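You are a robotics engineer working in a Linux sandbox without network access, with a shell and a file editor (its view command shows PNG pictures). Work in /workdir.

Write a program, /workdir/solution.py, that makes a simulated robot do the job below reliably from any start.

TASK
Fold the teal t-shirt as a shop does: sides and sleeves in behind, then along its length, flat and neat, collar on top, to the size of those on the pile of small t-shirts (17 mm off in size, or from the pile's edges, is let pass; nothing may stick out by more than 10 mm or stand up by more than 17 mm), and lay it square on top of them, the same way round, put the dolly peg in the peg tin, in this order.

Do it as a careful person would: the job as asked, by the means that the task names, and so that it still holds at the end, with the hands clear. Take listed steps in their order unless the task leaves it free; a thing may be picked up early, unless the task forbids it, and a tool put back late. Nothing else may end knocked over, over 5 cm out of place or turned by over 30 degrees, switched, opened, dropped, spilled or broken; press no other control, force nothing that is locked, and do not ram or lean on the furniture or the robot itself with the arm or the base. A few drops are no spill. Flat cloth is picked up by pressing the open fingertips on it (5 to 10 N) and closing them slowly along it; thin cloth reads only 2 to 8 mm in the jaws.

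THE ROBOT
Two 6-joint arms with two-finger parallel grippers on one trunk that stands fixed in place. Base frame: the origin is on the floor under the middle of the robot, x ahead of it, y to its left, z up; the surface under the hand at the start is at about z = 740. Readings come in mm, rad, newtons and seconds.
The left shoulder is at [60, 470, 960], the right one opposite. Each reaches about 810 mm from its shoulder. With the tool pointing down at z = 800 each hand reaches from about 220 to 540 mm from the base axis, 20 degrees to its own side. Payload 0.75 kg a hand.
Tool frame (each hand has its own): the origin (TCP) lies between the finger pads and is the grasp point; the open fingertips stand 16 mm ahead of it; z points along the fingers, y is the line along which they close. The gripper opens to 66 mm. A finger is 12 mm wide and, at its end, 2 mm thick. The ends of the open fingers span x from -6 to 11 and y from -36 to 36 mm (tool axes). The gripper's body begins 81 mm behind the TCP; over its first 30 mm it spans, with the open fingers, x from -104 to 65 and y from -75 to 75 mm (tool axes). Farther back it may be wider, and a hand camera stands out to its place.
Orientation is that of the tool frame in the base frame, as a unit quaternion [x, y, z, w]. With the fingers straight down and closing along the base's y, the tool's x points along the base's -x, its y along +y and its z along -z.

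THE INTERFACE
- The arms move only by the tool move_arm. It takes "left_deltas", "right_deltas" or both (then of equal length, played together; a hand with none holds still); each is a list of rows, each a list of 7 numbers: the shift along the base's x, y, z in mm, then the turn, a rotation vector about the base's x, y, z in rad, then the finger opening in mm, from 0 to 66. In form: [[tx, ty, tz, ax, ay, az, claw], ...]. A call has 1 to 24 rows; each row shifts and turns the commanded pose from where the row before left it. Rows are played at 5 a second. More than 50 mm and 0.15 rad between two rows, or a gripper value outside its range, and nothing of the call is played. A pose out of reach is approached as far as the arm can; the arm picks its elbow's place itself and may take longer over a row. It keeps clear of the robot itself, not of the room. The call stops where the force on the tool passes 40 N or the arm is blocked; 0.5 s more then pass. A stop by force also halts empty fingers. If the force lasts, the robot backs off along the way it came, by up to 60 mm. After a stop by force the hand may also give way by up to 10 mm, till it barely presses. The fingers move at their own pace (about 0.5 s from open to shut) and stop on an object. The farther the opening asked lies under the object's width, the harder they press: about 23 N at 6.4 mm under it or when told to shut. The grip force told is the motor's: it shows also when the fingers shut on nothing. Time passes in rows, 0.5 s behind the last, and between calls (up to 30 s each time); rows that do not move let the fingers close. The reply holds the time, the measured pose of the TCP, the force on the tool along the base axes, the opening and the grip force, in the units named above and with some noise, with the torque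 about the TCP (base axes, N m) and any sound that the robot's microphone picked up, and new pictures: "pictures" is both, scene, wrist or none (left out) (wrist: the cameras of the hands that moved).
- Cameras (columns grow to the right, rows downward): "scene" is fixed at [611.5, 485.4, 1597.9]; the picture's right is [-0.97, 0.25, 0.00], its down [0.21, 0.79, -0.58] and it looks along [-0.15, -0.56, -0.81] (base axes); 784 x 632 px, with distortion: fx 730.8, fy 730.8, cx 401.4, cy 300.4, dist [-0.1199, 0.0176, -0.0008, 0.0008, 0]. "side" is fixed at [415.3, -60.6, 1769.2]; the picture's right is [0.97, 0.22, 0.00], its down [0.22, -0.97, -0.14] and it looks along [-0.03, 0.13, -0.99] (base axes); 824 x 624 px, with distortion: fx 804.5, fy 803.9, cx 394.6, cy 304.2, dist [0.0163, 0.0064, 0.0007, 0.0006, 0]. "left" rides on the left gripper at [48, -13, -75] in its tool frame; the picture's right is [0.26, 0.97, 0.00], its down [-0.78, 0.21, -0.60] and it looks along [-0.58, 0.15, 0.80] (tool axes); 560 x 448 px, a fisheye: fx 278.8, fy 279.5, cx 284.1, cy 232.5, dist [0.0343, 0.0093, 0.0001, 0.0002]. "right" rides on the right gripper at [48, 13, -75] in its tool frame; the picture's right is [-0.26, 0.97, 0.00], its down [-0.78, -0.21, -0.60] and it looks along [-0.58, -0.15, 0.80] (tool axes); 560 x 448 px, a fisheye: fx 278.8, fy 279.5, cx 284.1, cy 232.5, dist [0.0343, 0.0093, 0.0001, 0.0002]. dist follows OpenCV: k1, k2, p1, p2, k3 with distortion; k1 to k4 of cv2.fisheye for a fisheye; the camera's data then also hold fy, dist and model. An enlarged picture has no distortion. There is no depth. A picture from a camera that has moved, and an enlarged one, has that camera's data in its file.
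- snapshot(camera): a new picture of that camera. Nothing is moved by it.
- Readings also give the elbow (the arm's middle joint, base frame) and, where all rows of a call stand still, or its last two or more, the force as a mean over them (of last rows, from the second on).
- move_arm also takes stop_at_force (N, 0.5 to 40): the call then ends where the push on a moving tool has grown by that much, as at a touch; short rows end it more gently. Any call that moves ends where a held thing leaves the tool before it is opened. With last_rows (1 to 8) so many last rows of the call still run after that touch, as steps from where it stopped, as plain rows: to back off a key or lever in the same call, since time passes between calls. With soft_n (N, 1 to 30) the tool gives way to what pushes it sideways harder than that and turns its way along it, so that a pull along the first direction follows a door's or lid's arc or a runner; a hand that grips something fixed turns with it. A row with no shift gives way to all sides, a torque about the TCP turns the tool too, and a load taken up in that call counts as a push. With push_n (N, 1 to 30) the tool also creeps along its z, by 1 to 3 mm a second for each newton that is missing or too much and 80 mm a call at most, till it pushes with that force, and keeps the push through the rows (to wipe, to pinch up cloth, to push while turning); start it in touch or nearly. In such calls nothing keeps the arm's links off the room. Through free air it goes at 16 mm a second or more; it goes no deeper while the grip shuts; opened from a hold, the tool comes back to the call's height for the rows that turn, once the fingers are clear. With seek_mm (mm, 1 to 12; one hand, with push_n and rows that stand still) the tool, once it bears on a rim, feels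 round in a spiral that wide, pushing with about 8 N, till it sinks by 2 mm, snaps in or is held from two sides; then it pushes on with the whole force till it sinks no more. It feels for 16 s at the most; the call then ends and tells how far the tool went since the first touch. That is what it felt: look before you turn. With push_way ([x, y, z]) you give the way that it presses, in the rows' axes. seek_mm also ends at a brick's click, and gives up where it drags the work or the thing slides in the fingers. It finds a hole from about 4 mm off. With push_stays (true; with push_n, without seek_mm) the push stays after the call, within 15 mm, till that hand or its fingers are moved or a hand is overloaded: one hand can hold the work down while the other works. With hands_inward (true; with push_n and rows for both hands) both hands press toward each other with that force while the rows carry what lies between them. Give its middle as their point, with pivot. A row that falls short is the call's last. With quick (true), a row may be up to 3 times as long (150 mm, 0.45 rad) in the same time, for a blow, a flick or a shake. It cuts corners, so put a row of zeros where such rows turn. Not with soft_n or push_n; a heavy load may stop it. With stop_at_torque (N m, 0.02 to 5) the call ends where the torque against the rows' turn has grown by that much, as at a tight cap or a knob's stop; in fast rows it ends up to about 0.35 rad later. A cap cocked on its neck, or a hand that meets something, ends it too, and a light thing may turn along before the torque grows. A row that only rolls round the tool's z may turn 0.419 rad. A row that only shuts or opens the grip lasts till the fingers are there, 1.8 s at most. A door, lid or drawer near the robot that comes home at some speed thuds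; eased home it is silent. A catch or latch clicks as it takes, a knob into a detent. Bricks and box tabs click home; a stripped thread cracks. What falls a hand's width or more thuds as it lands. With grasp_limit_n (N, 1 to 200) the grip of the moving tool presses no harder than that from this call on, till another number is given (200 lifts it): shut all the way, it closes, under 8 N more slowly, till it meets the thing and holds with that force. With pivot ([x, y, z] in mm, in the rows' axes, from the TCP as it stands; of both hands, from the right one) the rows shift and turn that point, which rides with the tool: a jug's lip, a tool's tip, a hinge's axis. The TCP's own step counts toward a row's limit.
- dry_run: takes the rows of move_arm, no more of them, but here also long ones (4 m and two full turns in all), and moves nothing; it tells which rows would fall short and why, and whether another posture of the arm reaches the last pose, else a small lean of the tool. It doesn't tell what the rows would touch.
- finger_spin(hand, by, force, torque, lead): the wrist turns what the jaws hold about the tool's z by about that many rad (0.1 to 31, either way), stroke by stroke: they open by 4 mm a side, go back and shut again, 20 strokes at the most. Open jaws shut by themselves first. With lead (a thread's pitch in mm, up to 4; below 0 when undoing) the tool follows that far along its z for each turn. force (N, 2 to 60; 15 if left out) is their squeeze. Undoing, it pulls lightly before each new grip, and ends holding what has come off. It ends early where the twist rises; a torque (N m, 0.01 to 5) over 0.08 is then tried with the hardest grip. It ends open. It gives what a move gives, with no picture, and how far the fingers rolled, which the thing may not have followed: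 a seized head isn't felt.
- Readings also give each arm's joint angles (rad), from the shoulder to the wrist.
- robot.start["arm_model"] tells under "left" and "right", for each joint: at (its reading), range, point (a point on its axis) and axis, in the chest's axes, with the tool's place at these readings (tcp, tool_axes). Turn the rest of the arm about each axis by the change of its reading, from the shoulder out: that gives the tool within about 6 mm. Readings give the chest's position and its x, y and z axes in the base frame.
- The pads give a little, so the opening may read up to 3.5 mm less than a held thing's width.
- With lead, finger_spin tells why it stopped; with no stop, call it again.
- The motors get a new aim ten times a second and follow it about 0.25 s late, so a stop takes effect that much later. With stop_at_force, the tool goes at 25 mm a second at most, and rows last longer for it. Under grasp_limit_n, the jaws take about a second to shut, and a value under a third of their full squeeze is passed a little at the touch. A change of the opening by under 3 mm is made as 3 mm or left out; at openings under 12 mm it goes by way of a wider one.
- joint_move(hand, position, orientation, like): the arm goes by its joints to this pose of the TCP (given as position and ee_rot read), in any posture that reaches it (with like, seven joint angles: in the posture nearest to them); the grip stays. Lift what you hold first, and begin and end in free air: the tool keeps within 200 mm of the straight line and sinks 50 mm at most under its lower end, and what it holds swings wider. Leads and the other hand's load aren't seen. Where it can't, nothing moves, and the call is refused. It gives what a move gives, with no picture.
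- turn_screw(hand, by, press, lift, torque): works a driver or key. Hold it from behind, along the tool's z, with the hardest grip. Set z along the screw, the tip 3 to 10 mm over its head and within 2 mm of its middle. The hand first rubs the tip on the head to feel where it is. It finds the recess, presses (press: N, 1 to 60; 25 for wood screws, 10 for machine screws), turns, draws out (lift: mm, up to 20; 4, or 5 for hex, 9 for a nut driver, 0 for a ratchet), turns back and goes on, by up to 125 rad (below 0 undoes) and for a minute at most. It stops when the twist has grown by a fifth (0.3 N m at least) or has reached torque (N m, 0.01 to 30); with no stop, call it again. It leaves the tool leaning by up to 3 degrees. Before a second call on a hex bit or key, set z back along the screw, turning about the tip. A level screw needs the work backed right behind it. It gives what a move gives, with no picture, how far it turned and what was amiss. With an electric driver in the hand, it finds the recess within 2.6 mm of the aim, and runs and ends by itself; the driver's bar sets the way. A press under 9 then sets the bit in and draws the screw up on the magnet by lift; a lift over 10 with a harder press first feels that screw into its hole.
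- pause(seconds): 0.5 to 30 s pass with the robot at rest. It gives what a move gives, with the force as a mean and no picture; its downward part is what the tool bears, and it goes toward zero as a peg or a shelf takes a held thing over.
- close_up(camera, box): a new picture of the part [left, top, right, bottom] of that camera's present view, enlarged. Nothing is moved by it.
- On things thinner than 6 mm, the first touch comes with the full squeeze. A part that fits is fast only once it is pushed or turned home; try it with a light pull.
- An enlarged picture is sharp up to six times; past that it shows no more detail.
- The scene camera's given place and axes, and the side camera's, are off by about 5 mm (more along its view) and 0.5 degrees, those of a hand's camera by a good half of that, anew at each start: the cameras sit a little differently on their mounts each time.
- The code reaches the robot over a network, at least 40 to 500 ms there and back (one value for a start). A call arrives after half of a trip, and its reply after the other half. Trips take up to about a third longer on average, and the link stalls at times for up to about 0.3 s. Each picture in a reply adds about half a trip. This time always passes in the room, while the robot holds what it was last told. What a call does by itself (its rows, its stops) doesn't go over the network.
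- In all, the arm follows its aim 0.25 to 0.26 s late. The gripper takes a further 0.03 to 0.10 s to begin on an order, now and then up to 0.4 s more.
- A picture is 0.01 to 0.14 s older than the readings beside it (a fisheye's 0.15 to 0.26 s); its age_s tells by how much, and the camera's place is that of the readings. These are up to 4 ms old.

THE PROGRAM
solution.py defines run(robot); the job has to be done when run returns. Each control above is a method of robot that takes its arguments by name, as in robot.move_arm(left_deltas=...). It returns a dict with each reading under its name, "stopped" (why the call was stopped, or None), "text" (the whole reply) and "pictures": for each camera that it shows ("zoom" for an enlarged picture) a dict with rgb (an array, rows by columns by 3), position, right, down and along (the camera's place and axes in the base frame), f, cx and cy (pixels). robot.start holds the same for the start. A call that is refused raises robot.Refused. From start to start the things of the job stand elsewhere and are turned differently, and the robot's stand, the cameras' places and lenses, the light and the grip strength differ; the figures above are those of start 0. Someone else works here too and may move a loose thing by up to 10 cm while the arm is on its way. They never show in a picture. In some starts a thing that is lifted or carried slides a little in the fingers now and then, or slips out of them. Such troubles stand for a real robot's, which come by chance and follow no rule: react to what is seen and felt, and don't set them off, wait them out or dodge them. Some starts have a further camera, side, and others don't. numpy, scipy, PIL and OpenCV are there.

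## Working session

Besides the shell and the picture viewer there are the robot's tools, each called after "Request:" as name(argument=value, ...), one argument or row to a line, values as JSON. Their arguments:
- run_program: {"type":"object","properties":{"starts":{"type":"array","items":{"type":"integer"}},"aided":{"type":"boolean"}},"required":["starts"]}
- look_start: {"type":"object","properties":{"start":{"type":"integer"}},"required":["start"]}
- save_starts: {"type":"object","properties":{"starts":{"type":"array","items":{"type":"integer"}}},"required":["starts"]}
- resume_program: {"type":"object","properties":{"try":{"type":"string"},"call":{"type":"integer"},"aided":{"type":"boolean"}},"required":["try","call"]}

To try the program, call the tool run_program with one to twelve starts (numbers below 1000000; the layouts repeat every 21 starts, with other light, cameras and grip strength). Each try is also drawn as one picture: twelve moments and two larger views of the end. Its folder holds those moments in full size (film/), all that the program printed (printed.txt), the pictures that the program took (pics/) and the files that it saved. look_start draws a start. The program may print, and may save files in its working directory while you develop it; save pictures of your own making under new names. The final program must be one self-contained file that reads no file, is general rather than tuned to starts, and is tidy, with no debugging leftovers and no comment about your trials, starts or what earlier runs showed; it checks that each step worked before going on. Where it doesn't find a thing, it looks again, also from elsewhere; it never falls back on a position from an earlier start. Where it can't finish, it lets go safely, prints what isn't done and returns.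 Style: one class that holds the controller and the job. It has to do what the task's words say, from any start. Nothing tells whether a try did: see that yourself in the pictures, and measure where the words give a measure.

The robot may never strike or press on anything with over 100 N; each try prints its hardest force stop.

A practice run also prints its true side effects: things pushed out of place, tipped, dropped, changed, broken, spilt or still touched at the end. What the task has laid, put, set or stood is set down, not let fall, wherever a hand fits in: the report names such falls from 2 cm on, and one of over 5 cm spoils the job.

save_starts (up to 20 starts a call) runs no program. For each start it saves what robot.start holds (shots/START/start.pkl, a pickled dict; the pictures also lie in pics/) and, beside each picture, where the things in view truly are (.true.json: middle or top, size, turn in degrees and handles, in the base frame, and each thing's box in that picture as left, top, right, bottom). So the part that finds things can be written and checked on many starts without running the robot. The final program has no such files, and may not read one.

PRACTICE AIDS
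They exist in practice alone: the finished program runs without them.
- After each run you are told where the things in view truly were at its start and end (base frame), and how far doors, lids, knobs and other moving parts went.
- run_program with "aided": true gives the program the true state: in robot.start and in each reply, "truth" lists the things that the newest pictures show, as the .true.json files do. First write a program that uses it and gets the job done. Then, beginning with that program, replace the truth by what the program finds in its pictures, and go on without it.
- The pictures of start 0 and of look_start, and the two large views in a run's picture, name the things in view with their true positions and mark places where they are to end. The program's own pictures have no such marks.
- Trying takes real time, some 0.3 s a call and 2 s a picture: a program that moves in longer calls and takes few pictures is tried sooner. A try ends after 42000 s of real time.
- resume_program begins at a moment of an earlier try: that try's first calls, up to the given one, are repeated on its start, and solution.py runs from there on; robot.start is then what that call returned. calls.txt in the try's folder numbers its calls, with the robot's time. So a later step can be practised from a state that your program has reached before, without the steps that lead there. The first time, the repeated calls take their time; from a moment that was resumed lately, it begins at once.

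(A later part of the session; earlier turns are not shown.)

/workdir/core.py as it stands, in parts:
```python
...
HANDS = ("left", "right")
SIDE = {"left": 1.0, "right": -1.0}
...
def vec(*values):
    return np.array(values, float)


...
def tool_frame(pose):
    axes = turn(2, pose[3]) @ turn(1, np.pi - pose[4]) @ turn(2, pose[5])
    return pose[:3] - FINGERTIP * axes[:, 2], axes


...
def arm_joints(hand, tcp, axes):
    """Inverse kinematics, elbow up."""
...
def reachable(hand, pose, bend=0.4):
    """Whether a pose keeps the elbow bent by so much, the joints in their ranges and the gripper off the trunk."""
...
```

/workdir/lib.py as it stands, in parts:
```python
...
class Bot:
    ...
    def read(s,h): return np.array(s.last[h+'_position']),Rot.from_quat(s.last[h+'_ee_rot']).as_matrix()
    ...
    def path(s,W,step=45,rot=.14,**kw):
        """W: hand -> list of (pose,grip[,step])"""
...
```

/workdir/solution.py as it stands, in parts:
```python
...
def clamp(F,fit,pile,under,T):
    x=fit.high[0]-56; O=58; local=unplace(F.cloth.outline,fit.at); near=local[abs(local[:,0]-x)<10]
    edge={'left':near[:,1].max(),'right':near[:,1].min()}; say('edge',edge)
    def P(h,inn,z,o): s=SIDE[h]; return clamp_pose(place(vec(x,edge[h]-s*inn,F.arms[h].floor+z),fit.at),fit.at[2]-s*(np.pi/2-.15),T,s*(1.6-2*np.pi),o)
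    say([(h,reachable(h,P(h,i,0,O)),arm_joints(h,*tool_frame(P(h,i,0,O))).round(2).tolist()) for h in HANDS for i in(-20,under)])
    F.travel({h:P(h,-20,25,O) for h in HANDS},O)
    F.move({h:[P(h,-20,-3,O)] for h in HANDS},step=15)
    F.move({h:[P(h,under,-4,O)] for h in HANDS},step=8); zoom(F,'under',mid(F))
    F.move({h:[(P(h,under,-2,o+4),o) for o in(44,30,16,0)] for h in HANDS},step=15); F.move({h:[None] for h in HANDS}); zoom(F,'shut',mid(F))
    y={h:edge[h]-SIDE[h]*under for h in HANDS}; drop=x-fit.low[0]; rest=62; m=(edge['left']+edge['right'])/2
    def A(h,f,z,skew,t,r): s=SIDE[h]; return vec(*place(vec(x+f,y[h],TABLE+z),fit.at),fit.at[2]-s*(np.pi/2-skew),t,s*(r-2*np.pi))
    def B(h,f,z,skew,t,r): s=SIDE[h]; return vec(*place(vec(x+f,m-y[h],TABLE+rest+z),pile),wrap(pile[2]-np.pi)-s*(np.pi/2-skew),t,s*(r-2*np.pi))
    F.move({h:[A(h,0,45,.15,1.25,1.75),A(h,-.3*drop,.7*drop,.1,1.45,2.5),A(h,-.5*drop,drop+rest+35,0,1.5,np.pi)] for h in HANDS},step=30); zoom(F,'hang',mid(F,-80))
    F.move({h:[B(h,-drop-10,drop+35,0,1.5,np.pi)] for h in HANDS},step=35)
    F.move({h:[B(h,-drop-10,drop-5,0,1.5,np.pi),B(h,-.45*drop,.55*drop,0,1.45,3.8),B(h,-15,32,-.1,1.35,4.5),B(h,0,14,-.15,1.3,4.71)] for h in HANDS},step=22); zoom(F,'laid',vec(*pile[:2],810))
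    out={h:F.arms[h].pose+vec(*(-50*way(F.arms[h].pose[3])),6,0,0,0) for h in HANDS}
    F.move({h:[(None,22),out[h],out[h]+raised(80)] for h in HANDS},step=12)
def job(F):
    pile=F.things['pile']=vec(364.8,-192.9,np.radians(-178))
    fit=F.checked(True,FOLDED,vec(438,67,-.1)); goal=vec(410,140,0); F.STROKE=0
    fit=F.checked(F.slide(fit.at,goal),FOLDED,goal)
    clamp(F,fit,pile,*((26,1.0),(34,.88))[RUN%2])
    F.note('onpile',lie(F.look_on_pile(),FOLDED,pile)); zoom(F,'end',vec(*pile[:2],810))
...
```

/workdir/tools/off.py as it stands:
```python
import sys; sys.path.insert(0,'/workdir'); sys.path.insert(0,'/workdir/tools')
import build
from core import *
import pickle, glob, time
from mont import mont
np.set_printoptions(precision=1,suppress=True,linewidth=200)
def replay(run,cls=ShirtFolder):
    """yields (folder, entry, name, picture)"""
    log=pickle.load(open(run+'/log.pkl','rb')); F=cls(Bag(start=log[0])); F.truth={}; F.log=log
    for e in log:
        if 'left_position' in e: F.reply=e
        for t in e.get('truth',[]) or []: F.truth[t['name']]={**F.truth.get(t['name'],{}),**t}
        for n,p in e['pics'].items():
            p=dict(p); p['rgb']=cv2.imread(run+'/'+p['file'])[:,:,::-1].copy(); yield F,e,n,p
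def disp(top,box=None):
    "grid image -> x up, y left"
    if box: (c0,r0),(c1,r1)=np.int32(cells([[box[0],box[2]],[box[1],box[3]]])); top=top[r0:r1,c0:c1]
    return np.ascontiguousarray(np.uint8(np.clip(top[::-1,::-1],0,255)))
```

```bash
cd /workdir && python - <<'EOF'
s=open('solution.py').read()
s=s.replace("goal=vec(410,140,0)","goal=vec(462,105,0)").replace("((26,1.0),(34,.88))","((26,1.02),(34,.95))")
s=s.replace("T,s*(1.6-2*np.pi),o)","T,s*(1.62-2*np.pi),o)").replace("A(h,0,45,.15,1.25,1.75)","A(h,0,45,.15,1.3,1.85)")
open('solution.py','w').write(s)
EOF
cat tools/fake.py; python tools/dryx.py 015_start22 249 24 25 2>&1 | cut -c1-200 | tail -20; cut -c1-260 /tmp/fk/out.txt | tail -32
```

```text
"""dry test of a job against a fake robot that follows its commands and replays pictures"""
from off import *
import dev,os
class Fake:
    class Refused(Exception): pass
    def __init__(s,start): 
        s.start=start; s.state={k:v for k,v in start.items() if k!='pictures'}; s.t=0
        s.cmd={h:[vec(*start[h+'_position']),Rotation.from_quat(start[h+'_ee_rot']).as_matrix()] for h in HANDS}
    def move_arm(s,**kw):
        for h in HANDS:
            R=kw.get(h+'_deltas')
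            if R is None: continue
            assert 1<=len(R)<=24
            for r in R:
                assert norm(r[:3])<=50 and norm(r[3:6])<=.15 and 0<=r[6]<=66,r
                q0=arm_joints(h,*s.cmd[h])
                s.cmd[h]=[s.cmd[h][0]+r[:3],Rotation.from_rotvec(r[3:6]).as_matrix()@s.cmd[h][1]]
                q=arm_joints(h,*s.cmd[h])
                if abs(q-q0).max()>.8 or abs(q[5])>3.03 or abs(q[3])>3.0 or q[1]>-.15 or q[4]>2.19 or q[2]<.1: dev.say('JOINT',h,s.cmd[h][0],q0,q); print('JOINT',h,s.cmd[h][0],q0,q)
            q=arm_joints(h,*s.cmd[h]); p,A=arm_chain(h,q-joint_lag(h,q,np.zeros(6)))[:2]
            under=max(745-p[2]-16*A[2,2],0); p=p+vec(0,0,under)
            s.state.update({h+'_position':list(p),h+'_ee_rot':list(Rotation.from_matrix(A).as_quat()),h+'_finger_gap':max(R[-1][6],3),h+'_wrist_force':[0,0,3+under*1.2]}); n=len(R)
        s.t+=n*.2+.5; s.state.update(time_s=round(s.t,1),stopped=None,text='')
        return dict(s.state)
    def close_up(s,camera,box): return {'pictures':{'zoom':s.start['pictures'][camera]}}
    def snapshot(s,camera): return {'pictures':{camera:s.start['pictures'][camera]}}
JOINT right [515.4   4.7 884.2] [ 0.6 -0.6  1.1  1.3  0.7  2.8] [ 0.6 -0.6  1.   1.2  0.7  3.1]
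JOINT right [517.9  59.4 776.5] [ 0.7 -0.2  0.8  1.5  0.6  2.8] [ 0.7 -0.2  0.7  1.2  0.6  3.1]
JOINT right [519.2  55.4 787. ] [ 0.7 -0.2  0.7  1.2  0.6  3.1] [ 0.7 -0.3  0.7  1.3  0.6  3. ]
#268 job/clamp t=48.5 real=0 l:[321. -78. 906.] t1.3 e=[4. 4. 4.] Fz=3 g=22.0 r:[ 322. -308.  900.] t1.3 e=[-3. -1. -2.] Fz=3 g=22.0
ZOOM end
VARIANT 25
#250 look_from/travel t=1.1 real=0 l:[ 463.  213. 1149.] t0.4 e=[  3.  -2. -11.] Fz=3 g=66.0 r:[ 464. -213. 1149.] t0.4 e=[  4.   2. -11.] Fz=3 g=66.0
#251 pinch/travel t=5.8 real=0 l:[407. 181. 991.] t-0.0 e=[ 49.  34. 187.] Fz=3 g=36.0 r:[394. -95. 988.] t0.4 e=[  53. -105.  190.] Fz=3 g=36.0
#252 pinch/travel t=10.3 real=0 l:[354. 151. 788.] t-0.0 e=[ -3.   5. -16.] Fz=3 g=36.0 r:[334.   8. 777.] t0.4 e=[ -7.  -3. -21.] Fz=3 g=36.0
#253 slide/pinch t=11.8 real=0 l:[353. 152. 750.] t-0.0 e=[-4.  6.  6.] Fz=28 g=42.0 r:[335.   9. 742.] t0.4 e=[-6. -1.  5.] Fz=31 g=42.0
#254 slide/pinch t=12.5 real=0 l:[353. 152. 750.] t-0.0 e=[-4.  6.  6.] Fz=28 g=3 r:[335.   9. 742.] t0.4 e=[-6. -1.  5.] Fz=31 g=3
#255 slide/lead t=13.6 real=0 l:[381. 175. 762.] t-0.0 e=[4. 2. 2.] Fz=3 g=3 r:[372.  42. 742.] t0.6 e=[ -2.  -2. -12.] Fz=9 g=3
#256 slide/release t=15.1 real=0 l:[384. 173. 816.] t-0.0 e=[7. 1. 6.] Fz=3 g=26.0 r:[378.  47. 814.] t0.6 e=[ 4.  3. 11.] Fz=3 g=26.0
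#257 look_from/travel t=20.0 real=0 l:[ 422.  198. 1022.] t0.4 e=[ -38.  -17. -138.] Fz=3 g=66.0 r:[ 414.  -90. 1015.] t0.4 e=[ -46.  125. -145.] Fz=3 g=66.0
#258 look_from/travel t=24.7 real=0 l:[ 465.  216. 1149.] t0.4 e=[  5.   1. -11.] Fz=3 g=66.0 r:[ 463. -216. 1148.] t0.4 e=[  3.  -1. -12.] Fz=3 g=66.0
edge {'left': np.float64(88.93055576760578), 'right': np.float64(-89.09981269034809)}
[('left', np.True_, [-0.23, -0.59, 1.49, -1.4, 0.87, -2.38]), ('left', np.True_, [-0.34, -0.56, 1.41, -1.44, 0.81, -2.45]), ('right', np.True_, [0.62, -0.36, 0.98, 1.34, 0.64, 2.84]), ('right', False, [0.7, -0.23, 0.72, 1.17, 0.62, 3.11])]
#259 clamp/travel t=27.8 real=0 l:[492. 209. 984.] t0.9 e=[-24.  12. 187.] Fz=3 g=58.0 r:[487. -89. 980.] t0.9 e=[ -30. -102.  190.] Fz=3 g=58.0
JOINT right [515.4   4.7 884.2] [ 0.6 -0.6  1.1  1.3  0.7  2.8] [ 0.6 -0.6  1.   1.2  0.7  3.1]
#260 clamp/travel t=30.9 real=0 l:[519. 202. 783.] t0.9 e=[  3.   4. -14.] Fz=3 g=58.0 r:[513.  14. 772.] t0.9 e=[ -4.   1. -19.] Fz=3 g=58.0
#261 job/clamp t=31.8 real=0 l:[518. 202. 754.] t0.9 e=[  2.   4. -14.] Fz=3 g=58.0 r:[512.  14. 744.] t0.9 e=[ -4.   1. -18.] Fz=3 g=58.0
JOINT right [517.9  59.4 776.5] [ 0.7 -0.2  0.8  1.5  0.6  2.8] [ 0.7 -0.2  0.7  1.2  0.6  3.1]
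#262 job/clamp t=33.7 real=0 l:[516. 144. 753.] t0.9 e=[  0.   1. -15.] Fz=3 g=58.0 r:[512.  67. 742.] t0.9 e=[ -5.   0. -20.] Fz=3 g=58.0
ZOOM under
JOINT right [519.2  55.4 787. ] [ 0.7 -0.2  0.7  1.2  0.6  3.1] [ 0.7 -0.3  0.7  1.3  0.6  3. ]
#263 job/clamp t=35.0 real=0 l:[509. 164. 748.] t0.9 e=[-5.  5.  0.] Fz=24 g=3 r:[509.  45. 742.] t0.9 e=[-5. -7.  1.] Fz=34 g=3
#264 job/clamp t=35.7 real=0 l:[509. 164. 748.] t0.9 e=[-5.  5.  0.] Fz=24 g=3 r:[509.  45. 742.] t0.9 e=[-5. -7.  1.] Fz=34 g=3
ZOOM shut
#265 job/clamp t=39.6 real=0 l:[ 432.  162. 1000.] t1.5 e=[-2.  2.  3.] Fz=3 g=3 r:[ 427.   50. 1003.] t1.5 e=[-7.  0.  6.] Fz=3 g=3
ZOOM hang
#266 job/clamp t=41.9 real=0 l:[ 483. -134.  977.] t1.5 e=[  2.  -1. -19.] Fz=3 g=3 r:[ 485. -245.  984.] t1.5 e=[ -0.  -2. -13.] Fz=3 g=3
#267 job/clamp t=45.8 real=0 l:[ 311. -137.  798.] t1.3 e=[ -1.   2. -18.] Fz=3 g=3 r:[ 309. -249.  803.] t1.3 e=[ -6.   1. -13.] Fz=3 g=3
ZOOM laid
#268 job/clamp t=48.9 real=0 l:[321. -86. 906.] t1.3 e=[4. 4. 4.] Fz=3 g=22.0 r:[ 322. -300.  900.] t1.3 e=[-3. -1. -2.] Fz=3 g=22.0
ZOOM end
```

```bash
cd /workdir && cat > /tmp/q5.py <<'EOF'
import sys; sys.path.insert(0,'/workdir')
from core import *
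np.set_printoptions(precision=2,suppress=True,linewidth=200)
for h in HANDS:
    s=SIDE[h]
    for tag,x,y,z,skew,t,r in (('hang',440,105,1000,0,1.5,np.pi),('over',483,-193,1000,0,1.5,np.pi),('touch',483,-193,955,0,1.5,np.pi),('mid',385,-193,890,0,1.45,3.8),('end',313,-193,816,-.15,1.3,4.71),('end',313,-193,816,0,1.3,4.71),('end',313,-193,816,0,1.45,4.71),('end',313,-193,816,0,1.15,4.71),('end',340,-130,816,0,1.3,4.71),('end',340,-230,816,0,1.3,4.71)):
        p=vec(x,y+s*60,z,-s*(np.pi/2-skew),t,s*r); print(h,tag,p,arm_joints(h,*tool_frame(p)),reachable(h,p))
EOF
python /tmp/q5.py | cut -c1-330
```

```text
left hang [ 440.    165.   1000.     -1.57    1.5     3.14] [-0.23 -0.99  1.72 -1.67  1.35 -0.83] True
left over [ 483.   -133.   1000.     -1.57    1.5     3.14] [-0.74 -0.41  0.63 -1.68  0.83 -1.34] True
left touch [ 483.   -133.    955.     -1.57    1.5     3.14] [-0.74 -0.34  0.65 -1.76  0.85 -1.22] True
left mid [ 385.   -133.    890.     -1.57    1.45    3.8 ] [-0.87 -0.48  1.15 -2.11  0.83 -0.09] True
left end [ 313.   -133.    816.     -1.72    1.3     4.71] [-0.95 -0.43  1.22 -2.    0.83  0.84] True
left end [ 313.   -133.    816.     -1.57    1.3     4.71] [-1.   -0.47  1.33 -2.27  0.75  1.02] True
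left end [ 313.   -133.    816.     -1.57    1.45    4.71] [-0.99 -0.4   1.32 -2.4   0.92  1.14] True
left end [ 313.   -133.    816.     -1.57    1.15    4.71] [-1.01 -0.53  1.3  -2.05  0.57  0.8 ] True
left end [340.   -70.   816.    -1.57   1.3    4.71] [-0.87 -0.55  1.5  -2.2   0.87  1.06] True
left end [ 340.   -170.    816.     -1.57    1.3     4.71] [-1.   -0.36  1.06 -2.12  0.66  0.83] True
right hang [ 440.     45.   1000.      1.57    1.5    -3.14] [ 0.67 -0.74  1.27  1.88  0.97  0.97] True
right over [ 483.   -253.   1000.      1.57    1.5    -3.14] [ 0.   -0.91  1.58  1.52  1.52  0.9 ] True
right touch [ 483.   -253.    955.      1.57    1.5    -3.14] [ 0.   -0.81  1.6   1.52  1.52  0.79] True
right mid [ 385.   -253.    890.      1.57    1.45   -3.8 ] [ 0.01 -0.85  2.    1.53  1.46 -0.23] True
right end [ 313.   -253.    816.      1.72    1.3    -4.71] [ 0.04 -0.75  2.12  1.41  1.33 -1.36] True
right end [ 313.   -253.    816.      1.57    1.3    -4.71] [ 0.04 -0.77  2.23  1.58  1.3  -1.46] True
right end [ 313.   -253.    816.      1.57    1.45   -4.71] [ 0.01 -0.64  2.18  1.58  1.45 -1.54] True
right end [ 313.   -253.    816.      1.57    1.15   -4.71] [ 0.08 -0.89  2.26  1.56  1.14 -1.34] True
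right end [ 340.   -190.    816.      1.57    1.3    -4.71] [ 0.25 -0.74  2.1   1.76  1.25 -1.35] True
right end [ 340.   -290.    816.      1.57    1.3    -4.71] [-0.1  -0.75  2.13  1.42  1.32 -1.37] True
```

```bash
cd /workdir && python - <<'EOF'
s=open('solution.py').read()
s=s.replace("goal=vec(462,105,0)","goal=vec(410,138,0)").replace("((26,1.02),(34,.95))","((26,1.03),(34,.98))")
s=s.replace("T,s*(1.62-2*np.pi),o)","T,s*((1.62 if s>0 else 1.82)-2*np.pi),o)").replace("A(h,0,45,.15,1.3,1.85)","A(h,0,45,.15,1.3,1.9)")
open('solution.py','w').write(s)
EOF
python tools/dryx.py 015_start22 249 24 25 2>&1 | cut -c1-200 | tail -20; cut -c1-260 /tmp/fk/out.txt | grep -a "np.True"
```

```text
[('left', np.True_, [-0.14, -0.67, 1.75, -1.54, 0.96, -2.1]), ('left', np.True_, [-0.26, -0.65, 1.71, -1.63, 0.91, -2.13]), ('right', np.True_, [0.72, -0.41, 1.15, 1.69, 0.59, 2.34]), ('right', np.True_, [0.79, -0.31, 0.95, 1.56, 0.53, 2.55])]
[('left', np.True_, [-0.16, -0.69, 1.75, -1.51, 0.92, -2.15]), ('left', np.True_, [-0.3, -0.67, 1.7, -1.6, 0.85, -2.19]), ('right', np.True_, [0.73, -0.41, 1.13, 1.57, 0.55, 2.46]), ('right', np.True_, [0.81, -0.29, 0.87, 1.37, 0.51, 2.75])]
```

Request:
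resume_program(
  try="015_start22",
  call=249,
  aided=true,
)

```text
start 22: the program ran to its end; ended at 542 s after 41 calls; force stops 1, the hardest at 42 N; side effects: child pile was pushed out of place; child pile was pushed out of place; picture: runs/024_start22/film.png
truly, at the start (base frame, mm): teal t-shirt middle [397.0, -360.0, 766.0], its own corners (two of the hem, then the upper outer ends) [[414.0, -366.0, 741.0], [379.0, -309.0, 741.0], [357.0, -274.0, 745.0], [464.0, -432.0, 741.0]], the middle of its top edge [394.0, -245.0, 741.0], 24% lying open; dolly peg middle [321.0, -199.0, 747.0], turned -173.0 degrees; peg tin top [542.0, -46.0, 744.0], turned -109.0 degrees; peg tin middle [542.0, -46.0, 765.0], turned -109.0 degrees; folded orange t-shirt middle [374.0, -682.0, 792.0], turned -95.0 degrees; folded grey t-shirt middle [385.0, -688.0, 771.0], turned -94.0 degrees; folded yellow t-shirt middle [379.0, -684.0, 750.0], turned -96.0 degrees
truly, at the end (base frame, mm): teal t-shirt middle [386.0, -176.0, 813.0], its own corners (two of the hem, then the upper outer ends) [[289.0, -250.0, 784.0], [329.0, -181.0, 823.0], [367.0, -233.0, 821.0], [380.0, -182.0, 832.0]], the middle of its top edge [270.0, -181.0, 815.0], 25% lying open; dolly peg middle [718.0, -417.0, 747.0], turned -104.0 degrees; peg tin top [802.0, -258.0, 744.0], turned -90.0 degrees; folded orange t-shirt middle [340.0, -115.0, 783.0], turned 69.0 degrees; folded grey t-shirt middle [341.0, -186.0, 768.0], turned 81.0 degrees; folded yellow t-shirt middle [347.0, -233.0, 750.0], turned 81.0 degrees
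```

```bash
cd /workdir && cut -c1-260 runs/024_start22/out.txt | tail -40; cat tools/zs.py; ls runs/024_start22
```

```text
#250 look_from/travel t=471.2 real=1 l:[ 461.  215. 1160.] t0.4 e=[ 1. -0. -0.] Fz=-10 g=66.1 r:[ 461. -215. 1159.] t0.4 e=[ 1.  0. -1.] Fz=-8 g=66.1
==  fold n=254 area=35404 hid=0.00 duck=0 [[524.0, -6.0, 775.0], [486.0, 60.0, 762.0], [443.0, 6.0, 751.0], [433.0, 59.0, 753.0]] [541.0, 62.0, 742.0] 0.26 783.0
FIT fold [438.   66.9] -6 0.931 [-109.7  -95. ] [106.7  88. ]
#255 pinch/travel t=477.9 real=4 l:[ 405.  178. 1007.] t-0.0 e=[ 52.  34. 203.] Fz=3 g=36.0 r:[ 398.  -94. 1003.] t0.5 e=[  53. -112.  205.] Fz=2 g=36.0
#256 pinch/travel t=482.8 real=3 l:[352. 145. 805.] t-0.0 e=[-1.  1.  1.] Fz=3 g=36.0 r:[342.  15. 795.] t0.5 e=[-2. -2. -2.] Fz=4 g=36.0
#259 slide/pinch t=484.8 real=10 l:[351. 146. 753.] t-0.0 e=[ 2. -3.  9.] Fz=16 g=41.6 r:[335.  19. 749.] t0.5 e=[ 1.  3. 11.] Fz=14 g=41.6
#260 slide/pinch t=486.4 real=21 l:[352. 143. 753.] t-0.0 e=[ 2. -6.  9.] Fz=14 g=4.9 r:[336.  21. 749.] t0.5 e=[ 2.  6. 11.] Fz=12 g=5.2
#261 slide/lead t=488.2 real=26 l:[326. 198. 762.] t-0.1 e=[ 3. -1.  2.] Fz=-5 g=4.9 r:[320.  87. 756.] t0.6 e=[-0. -1.  2.] Fz=-5 g=4.9
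#262 slide/release t=489.9 real=13 l:[326. 200. 811.] t-0.1 e=[2. 1. 1.] Fz=-6 g=25.9 r:[319.  86. 802.] t0.6 e=[-2. -2. -2.] Fz=-5 g=25.9
#263 look_from/travel t=494.9 real=4 l:[ 392.  208. 1016.] t0.4 e=[ -68.   -7. -144.] Fz=-6 g=65.8 r:[ 388.  -65. 1013.] t0.4 e=[ -72.  150. -147.] Fz=-1 g=65.8
#264 look_from/travel t=499.7 real=3 l:[ 462.  214. 1159.] t0.4 e=[ 2. -1. -1.] Fz=-10 g=65.8 r:[ 461. -215. 1159.] t0.4 e=[ 1. -0. -1.] Fz=-9 g=65.8
==  fold n=268 area=34616 hid=0.00 duck=0 [[494.0, 58.0, 777.0], [457.0, 122.0, 762.0], [415.0, 67.0, 751.0], [404.0, 120.0, 753.0]] [512.0, 124.0, 742.0] 0.26 783.0
FIT fold [409.1 128.8] -6 0.912 [-108.1  -95.8] [105.8  88.5]
edge {'left': np.float64(88.05520727560821), 'right': np.float64(-93.04841583882649)}
[('left', np.True_, [-0.17, -0.62, 1.63, -1.43, 1.01, -2.18]), ('left', np.True_, [-0.28, -0.61, 1.61, -1.51, 0.95, -2.21]), ('right', np.True_, [0.74, -0.49, 1.34, 1.98, 0.53, 2.1]), ('right', np.True_, [0.8, -0.4, 1.14, 1.85, 0.45, 2.3])]
#269 clamp/travel t=504.3 real=2 l:[ 467.  216. 1001.] t1.0 e=[ -4.   0. 203.] Fz=4 g=57.7 r:[453. -84. 999.] t1.0 e=[   2. -110.  208.] Fz=5 g=57.7
#270 clamp/travel t=507.4 real=2 l:[470. 218. 799.] t1.0 e=[-1.  1.  1.] Fz=3 g=57.7 r:[449.  33. 809.] t1.0 e=[-1.  7. 18.] Fz=13 g=57.7
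#271 job/clamp t=508.4 real=2 l:[470. 218. 775.] t1.0 e=[-1.  2.  5.] Fz=18 g=56.7 r:[448.  32. 770.] t1.0 e=[-2.  6.  7.] Fz=3 g=57.7
#272 job/clamp t=510.1 real=8 l:[479. 203. 776.] t1.0 e=[13. 32.  7.] Fz=1 g=57.4 r:[456.  54. 765.] t1.0 e=[  1. -18.   2.] Fz=-1 g=57.4
    !! ['stopped in row 6 (left hand): the force on the tool passed its limit at 42 N (the readings are from after the stop); the commanded pose is now the measured one']
#275 job/clamp t=512.8 real=27 l:[466. 182. 756.] t1.0 e=[ 0. -2.  8.] Fz=14 g=8.8 r:[456.  62. 760.] t1.0 e=[ 4.  4. 18.] Fz=17 g=3.1
#276 job/clamp t=513.6 real=11 l:[466. 182. 756.] t1.0 e=[ 0. -2.  8.] Fz=14 g=8.8 r:[456.  62. 760.] t1.0 e=[ 4.  4. 18.] Fz=18 g=3.1
#278 job/clamp t=517.5 real=51 l:[386. 196. 989.] t1.5 e=[-1.  3. -5.] Fz=-5 g=8.0 r:[370.  61. 989.] t1.5 e=[-3. -4. -6.] Fz=-5 g=2.8
#280 job/clamp t=520.4 real=32 l:[ 478. -121.  989.] t1.5 e=[-3.  4. -6.] Fz=1 g=8.0 r:[ 485. -257.  988.] t1.5 e=[-0. -4. -7.] Fz=1 g=2.8
#281 job/clamp t=524.5 real=66 l:[ 317. -127.  818.] t1.3 e=[4. 3. 2.] Fz=7 g=8.8 r:[ 318. -264.  811.] t1.3 e=[ 0. -5. -5.] Fz=2 g=2.8
#283 job/clamp t=528.6 real=33 l:[318. -76. 897.] t1.3 e=[-0.  4. -5.] Fz=-6 g=21.7 r:[ 326. -313.  897.] t1.3 e=[-0. -5. -5.] Fz=-6 g=21.7
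#284 look_from/travel t=534.4 real=3 l:[ 298.  472. 1074.] t0.0 e=[-2.  2. -6.] Fz=-8 g=66.1 r:[ 340. -221. 1135.] t0.1 e=[ 1. -5. -5.] Fz=-8 g=66.1
#286 look_from/travel t=537.0 real=1 r:[ 364. -227. 1139.] t0.1 e=[ 0. -0. -2.] Fz=-9 g=66.1
#288 look_from/travel t=540.8 real=2 r:[ 330. -190. 1139.] t0.1 e=[-1.  0. -1.] Fz=-8 g=66.1
==  onpile n=289 area=32372 hid=0.00 duck=1076 [[289.0, -250.0, 784.0], [329.0, -181.0, 823.0], [367.0, -233.0, 821.0], [380.0, -182.0, 832.0]] [270.0, -181.0, 815.0] 0.25 847.0
FIT onpile [ 367.5 -181.4] -177 0.872 [-109.7  -84.9] [108.7  88.6]
from off import *
out,cols,w=sys.argv[1],int(sys.argv[2]),int(sys.argv[3]); ims=[];lab=[]
for r in sys.argv[4:]:
    fs=sorted(glob.glob(r+'/z*.jpg')) if not r.endswith('.jpg') else [r]
    for f in fs:
        im=cv2.imread(f); s=min(im.shape[:2]); im=cv2.getRectSubPix(im,(s,s),(im.shape[1]/2,im.shape[0]/2))
        ims.append(cv2.resize(im,(w,w),interpolation=cv2.INTER_AREA)); lab.append(f[5:8]+f.split('/')[-1][1:-4])
cv2.imwrite(out,mont(ims,cols,w,lab))
calls.txt
film
film.png
log.pkl
m254.pkl
m268.pkl
m289.pkl
out.txt
p000_side.jpg
p251_left.jpg
p252_right.jpg
p253_scene.jpg
p254_side.jpg
p257_left.jpg
p258_right.jpg
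p265_left.jpg
p266_right.jpg
p267_scene.jpg
p268_side.jpg
p273_scene.jpg
p285_right.jpg
p287_right.jpg
p289_right.jpg
pics
printed.txt
solution.py
z274_under.jpg
z277_shut.jpg
z279_hang.jpg
z282_laid.jpg
z290_end.jpg
```

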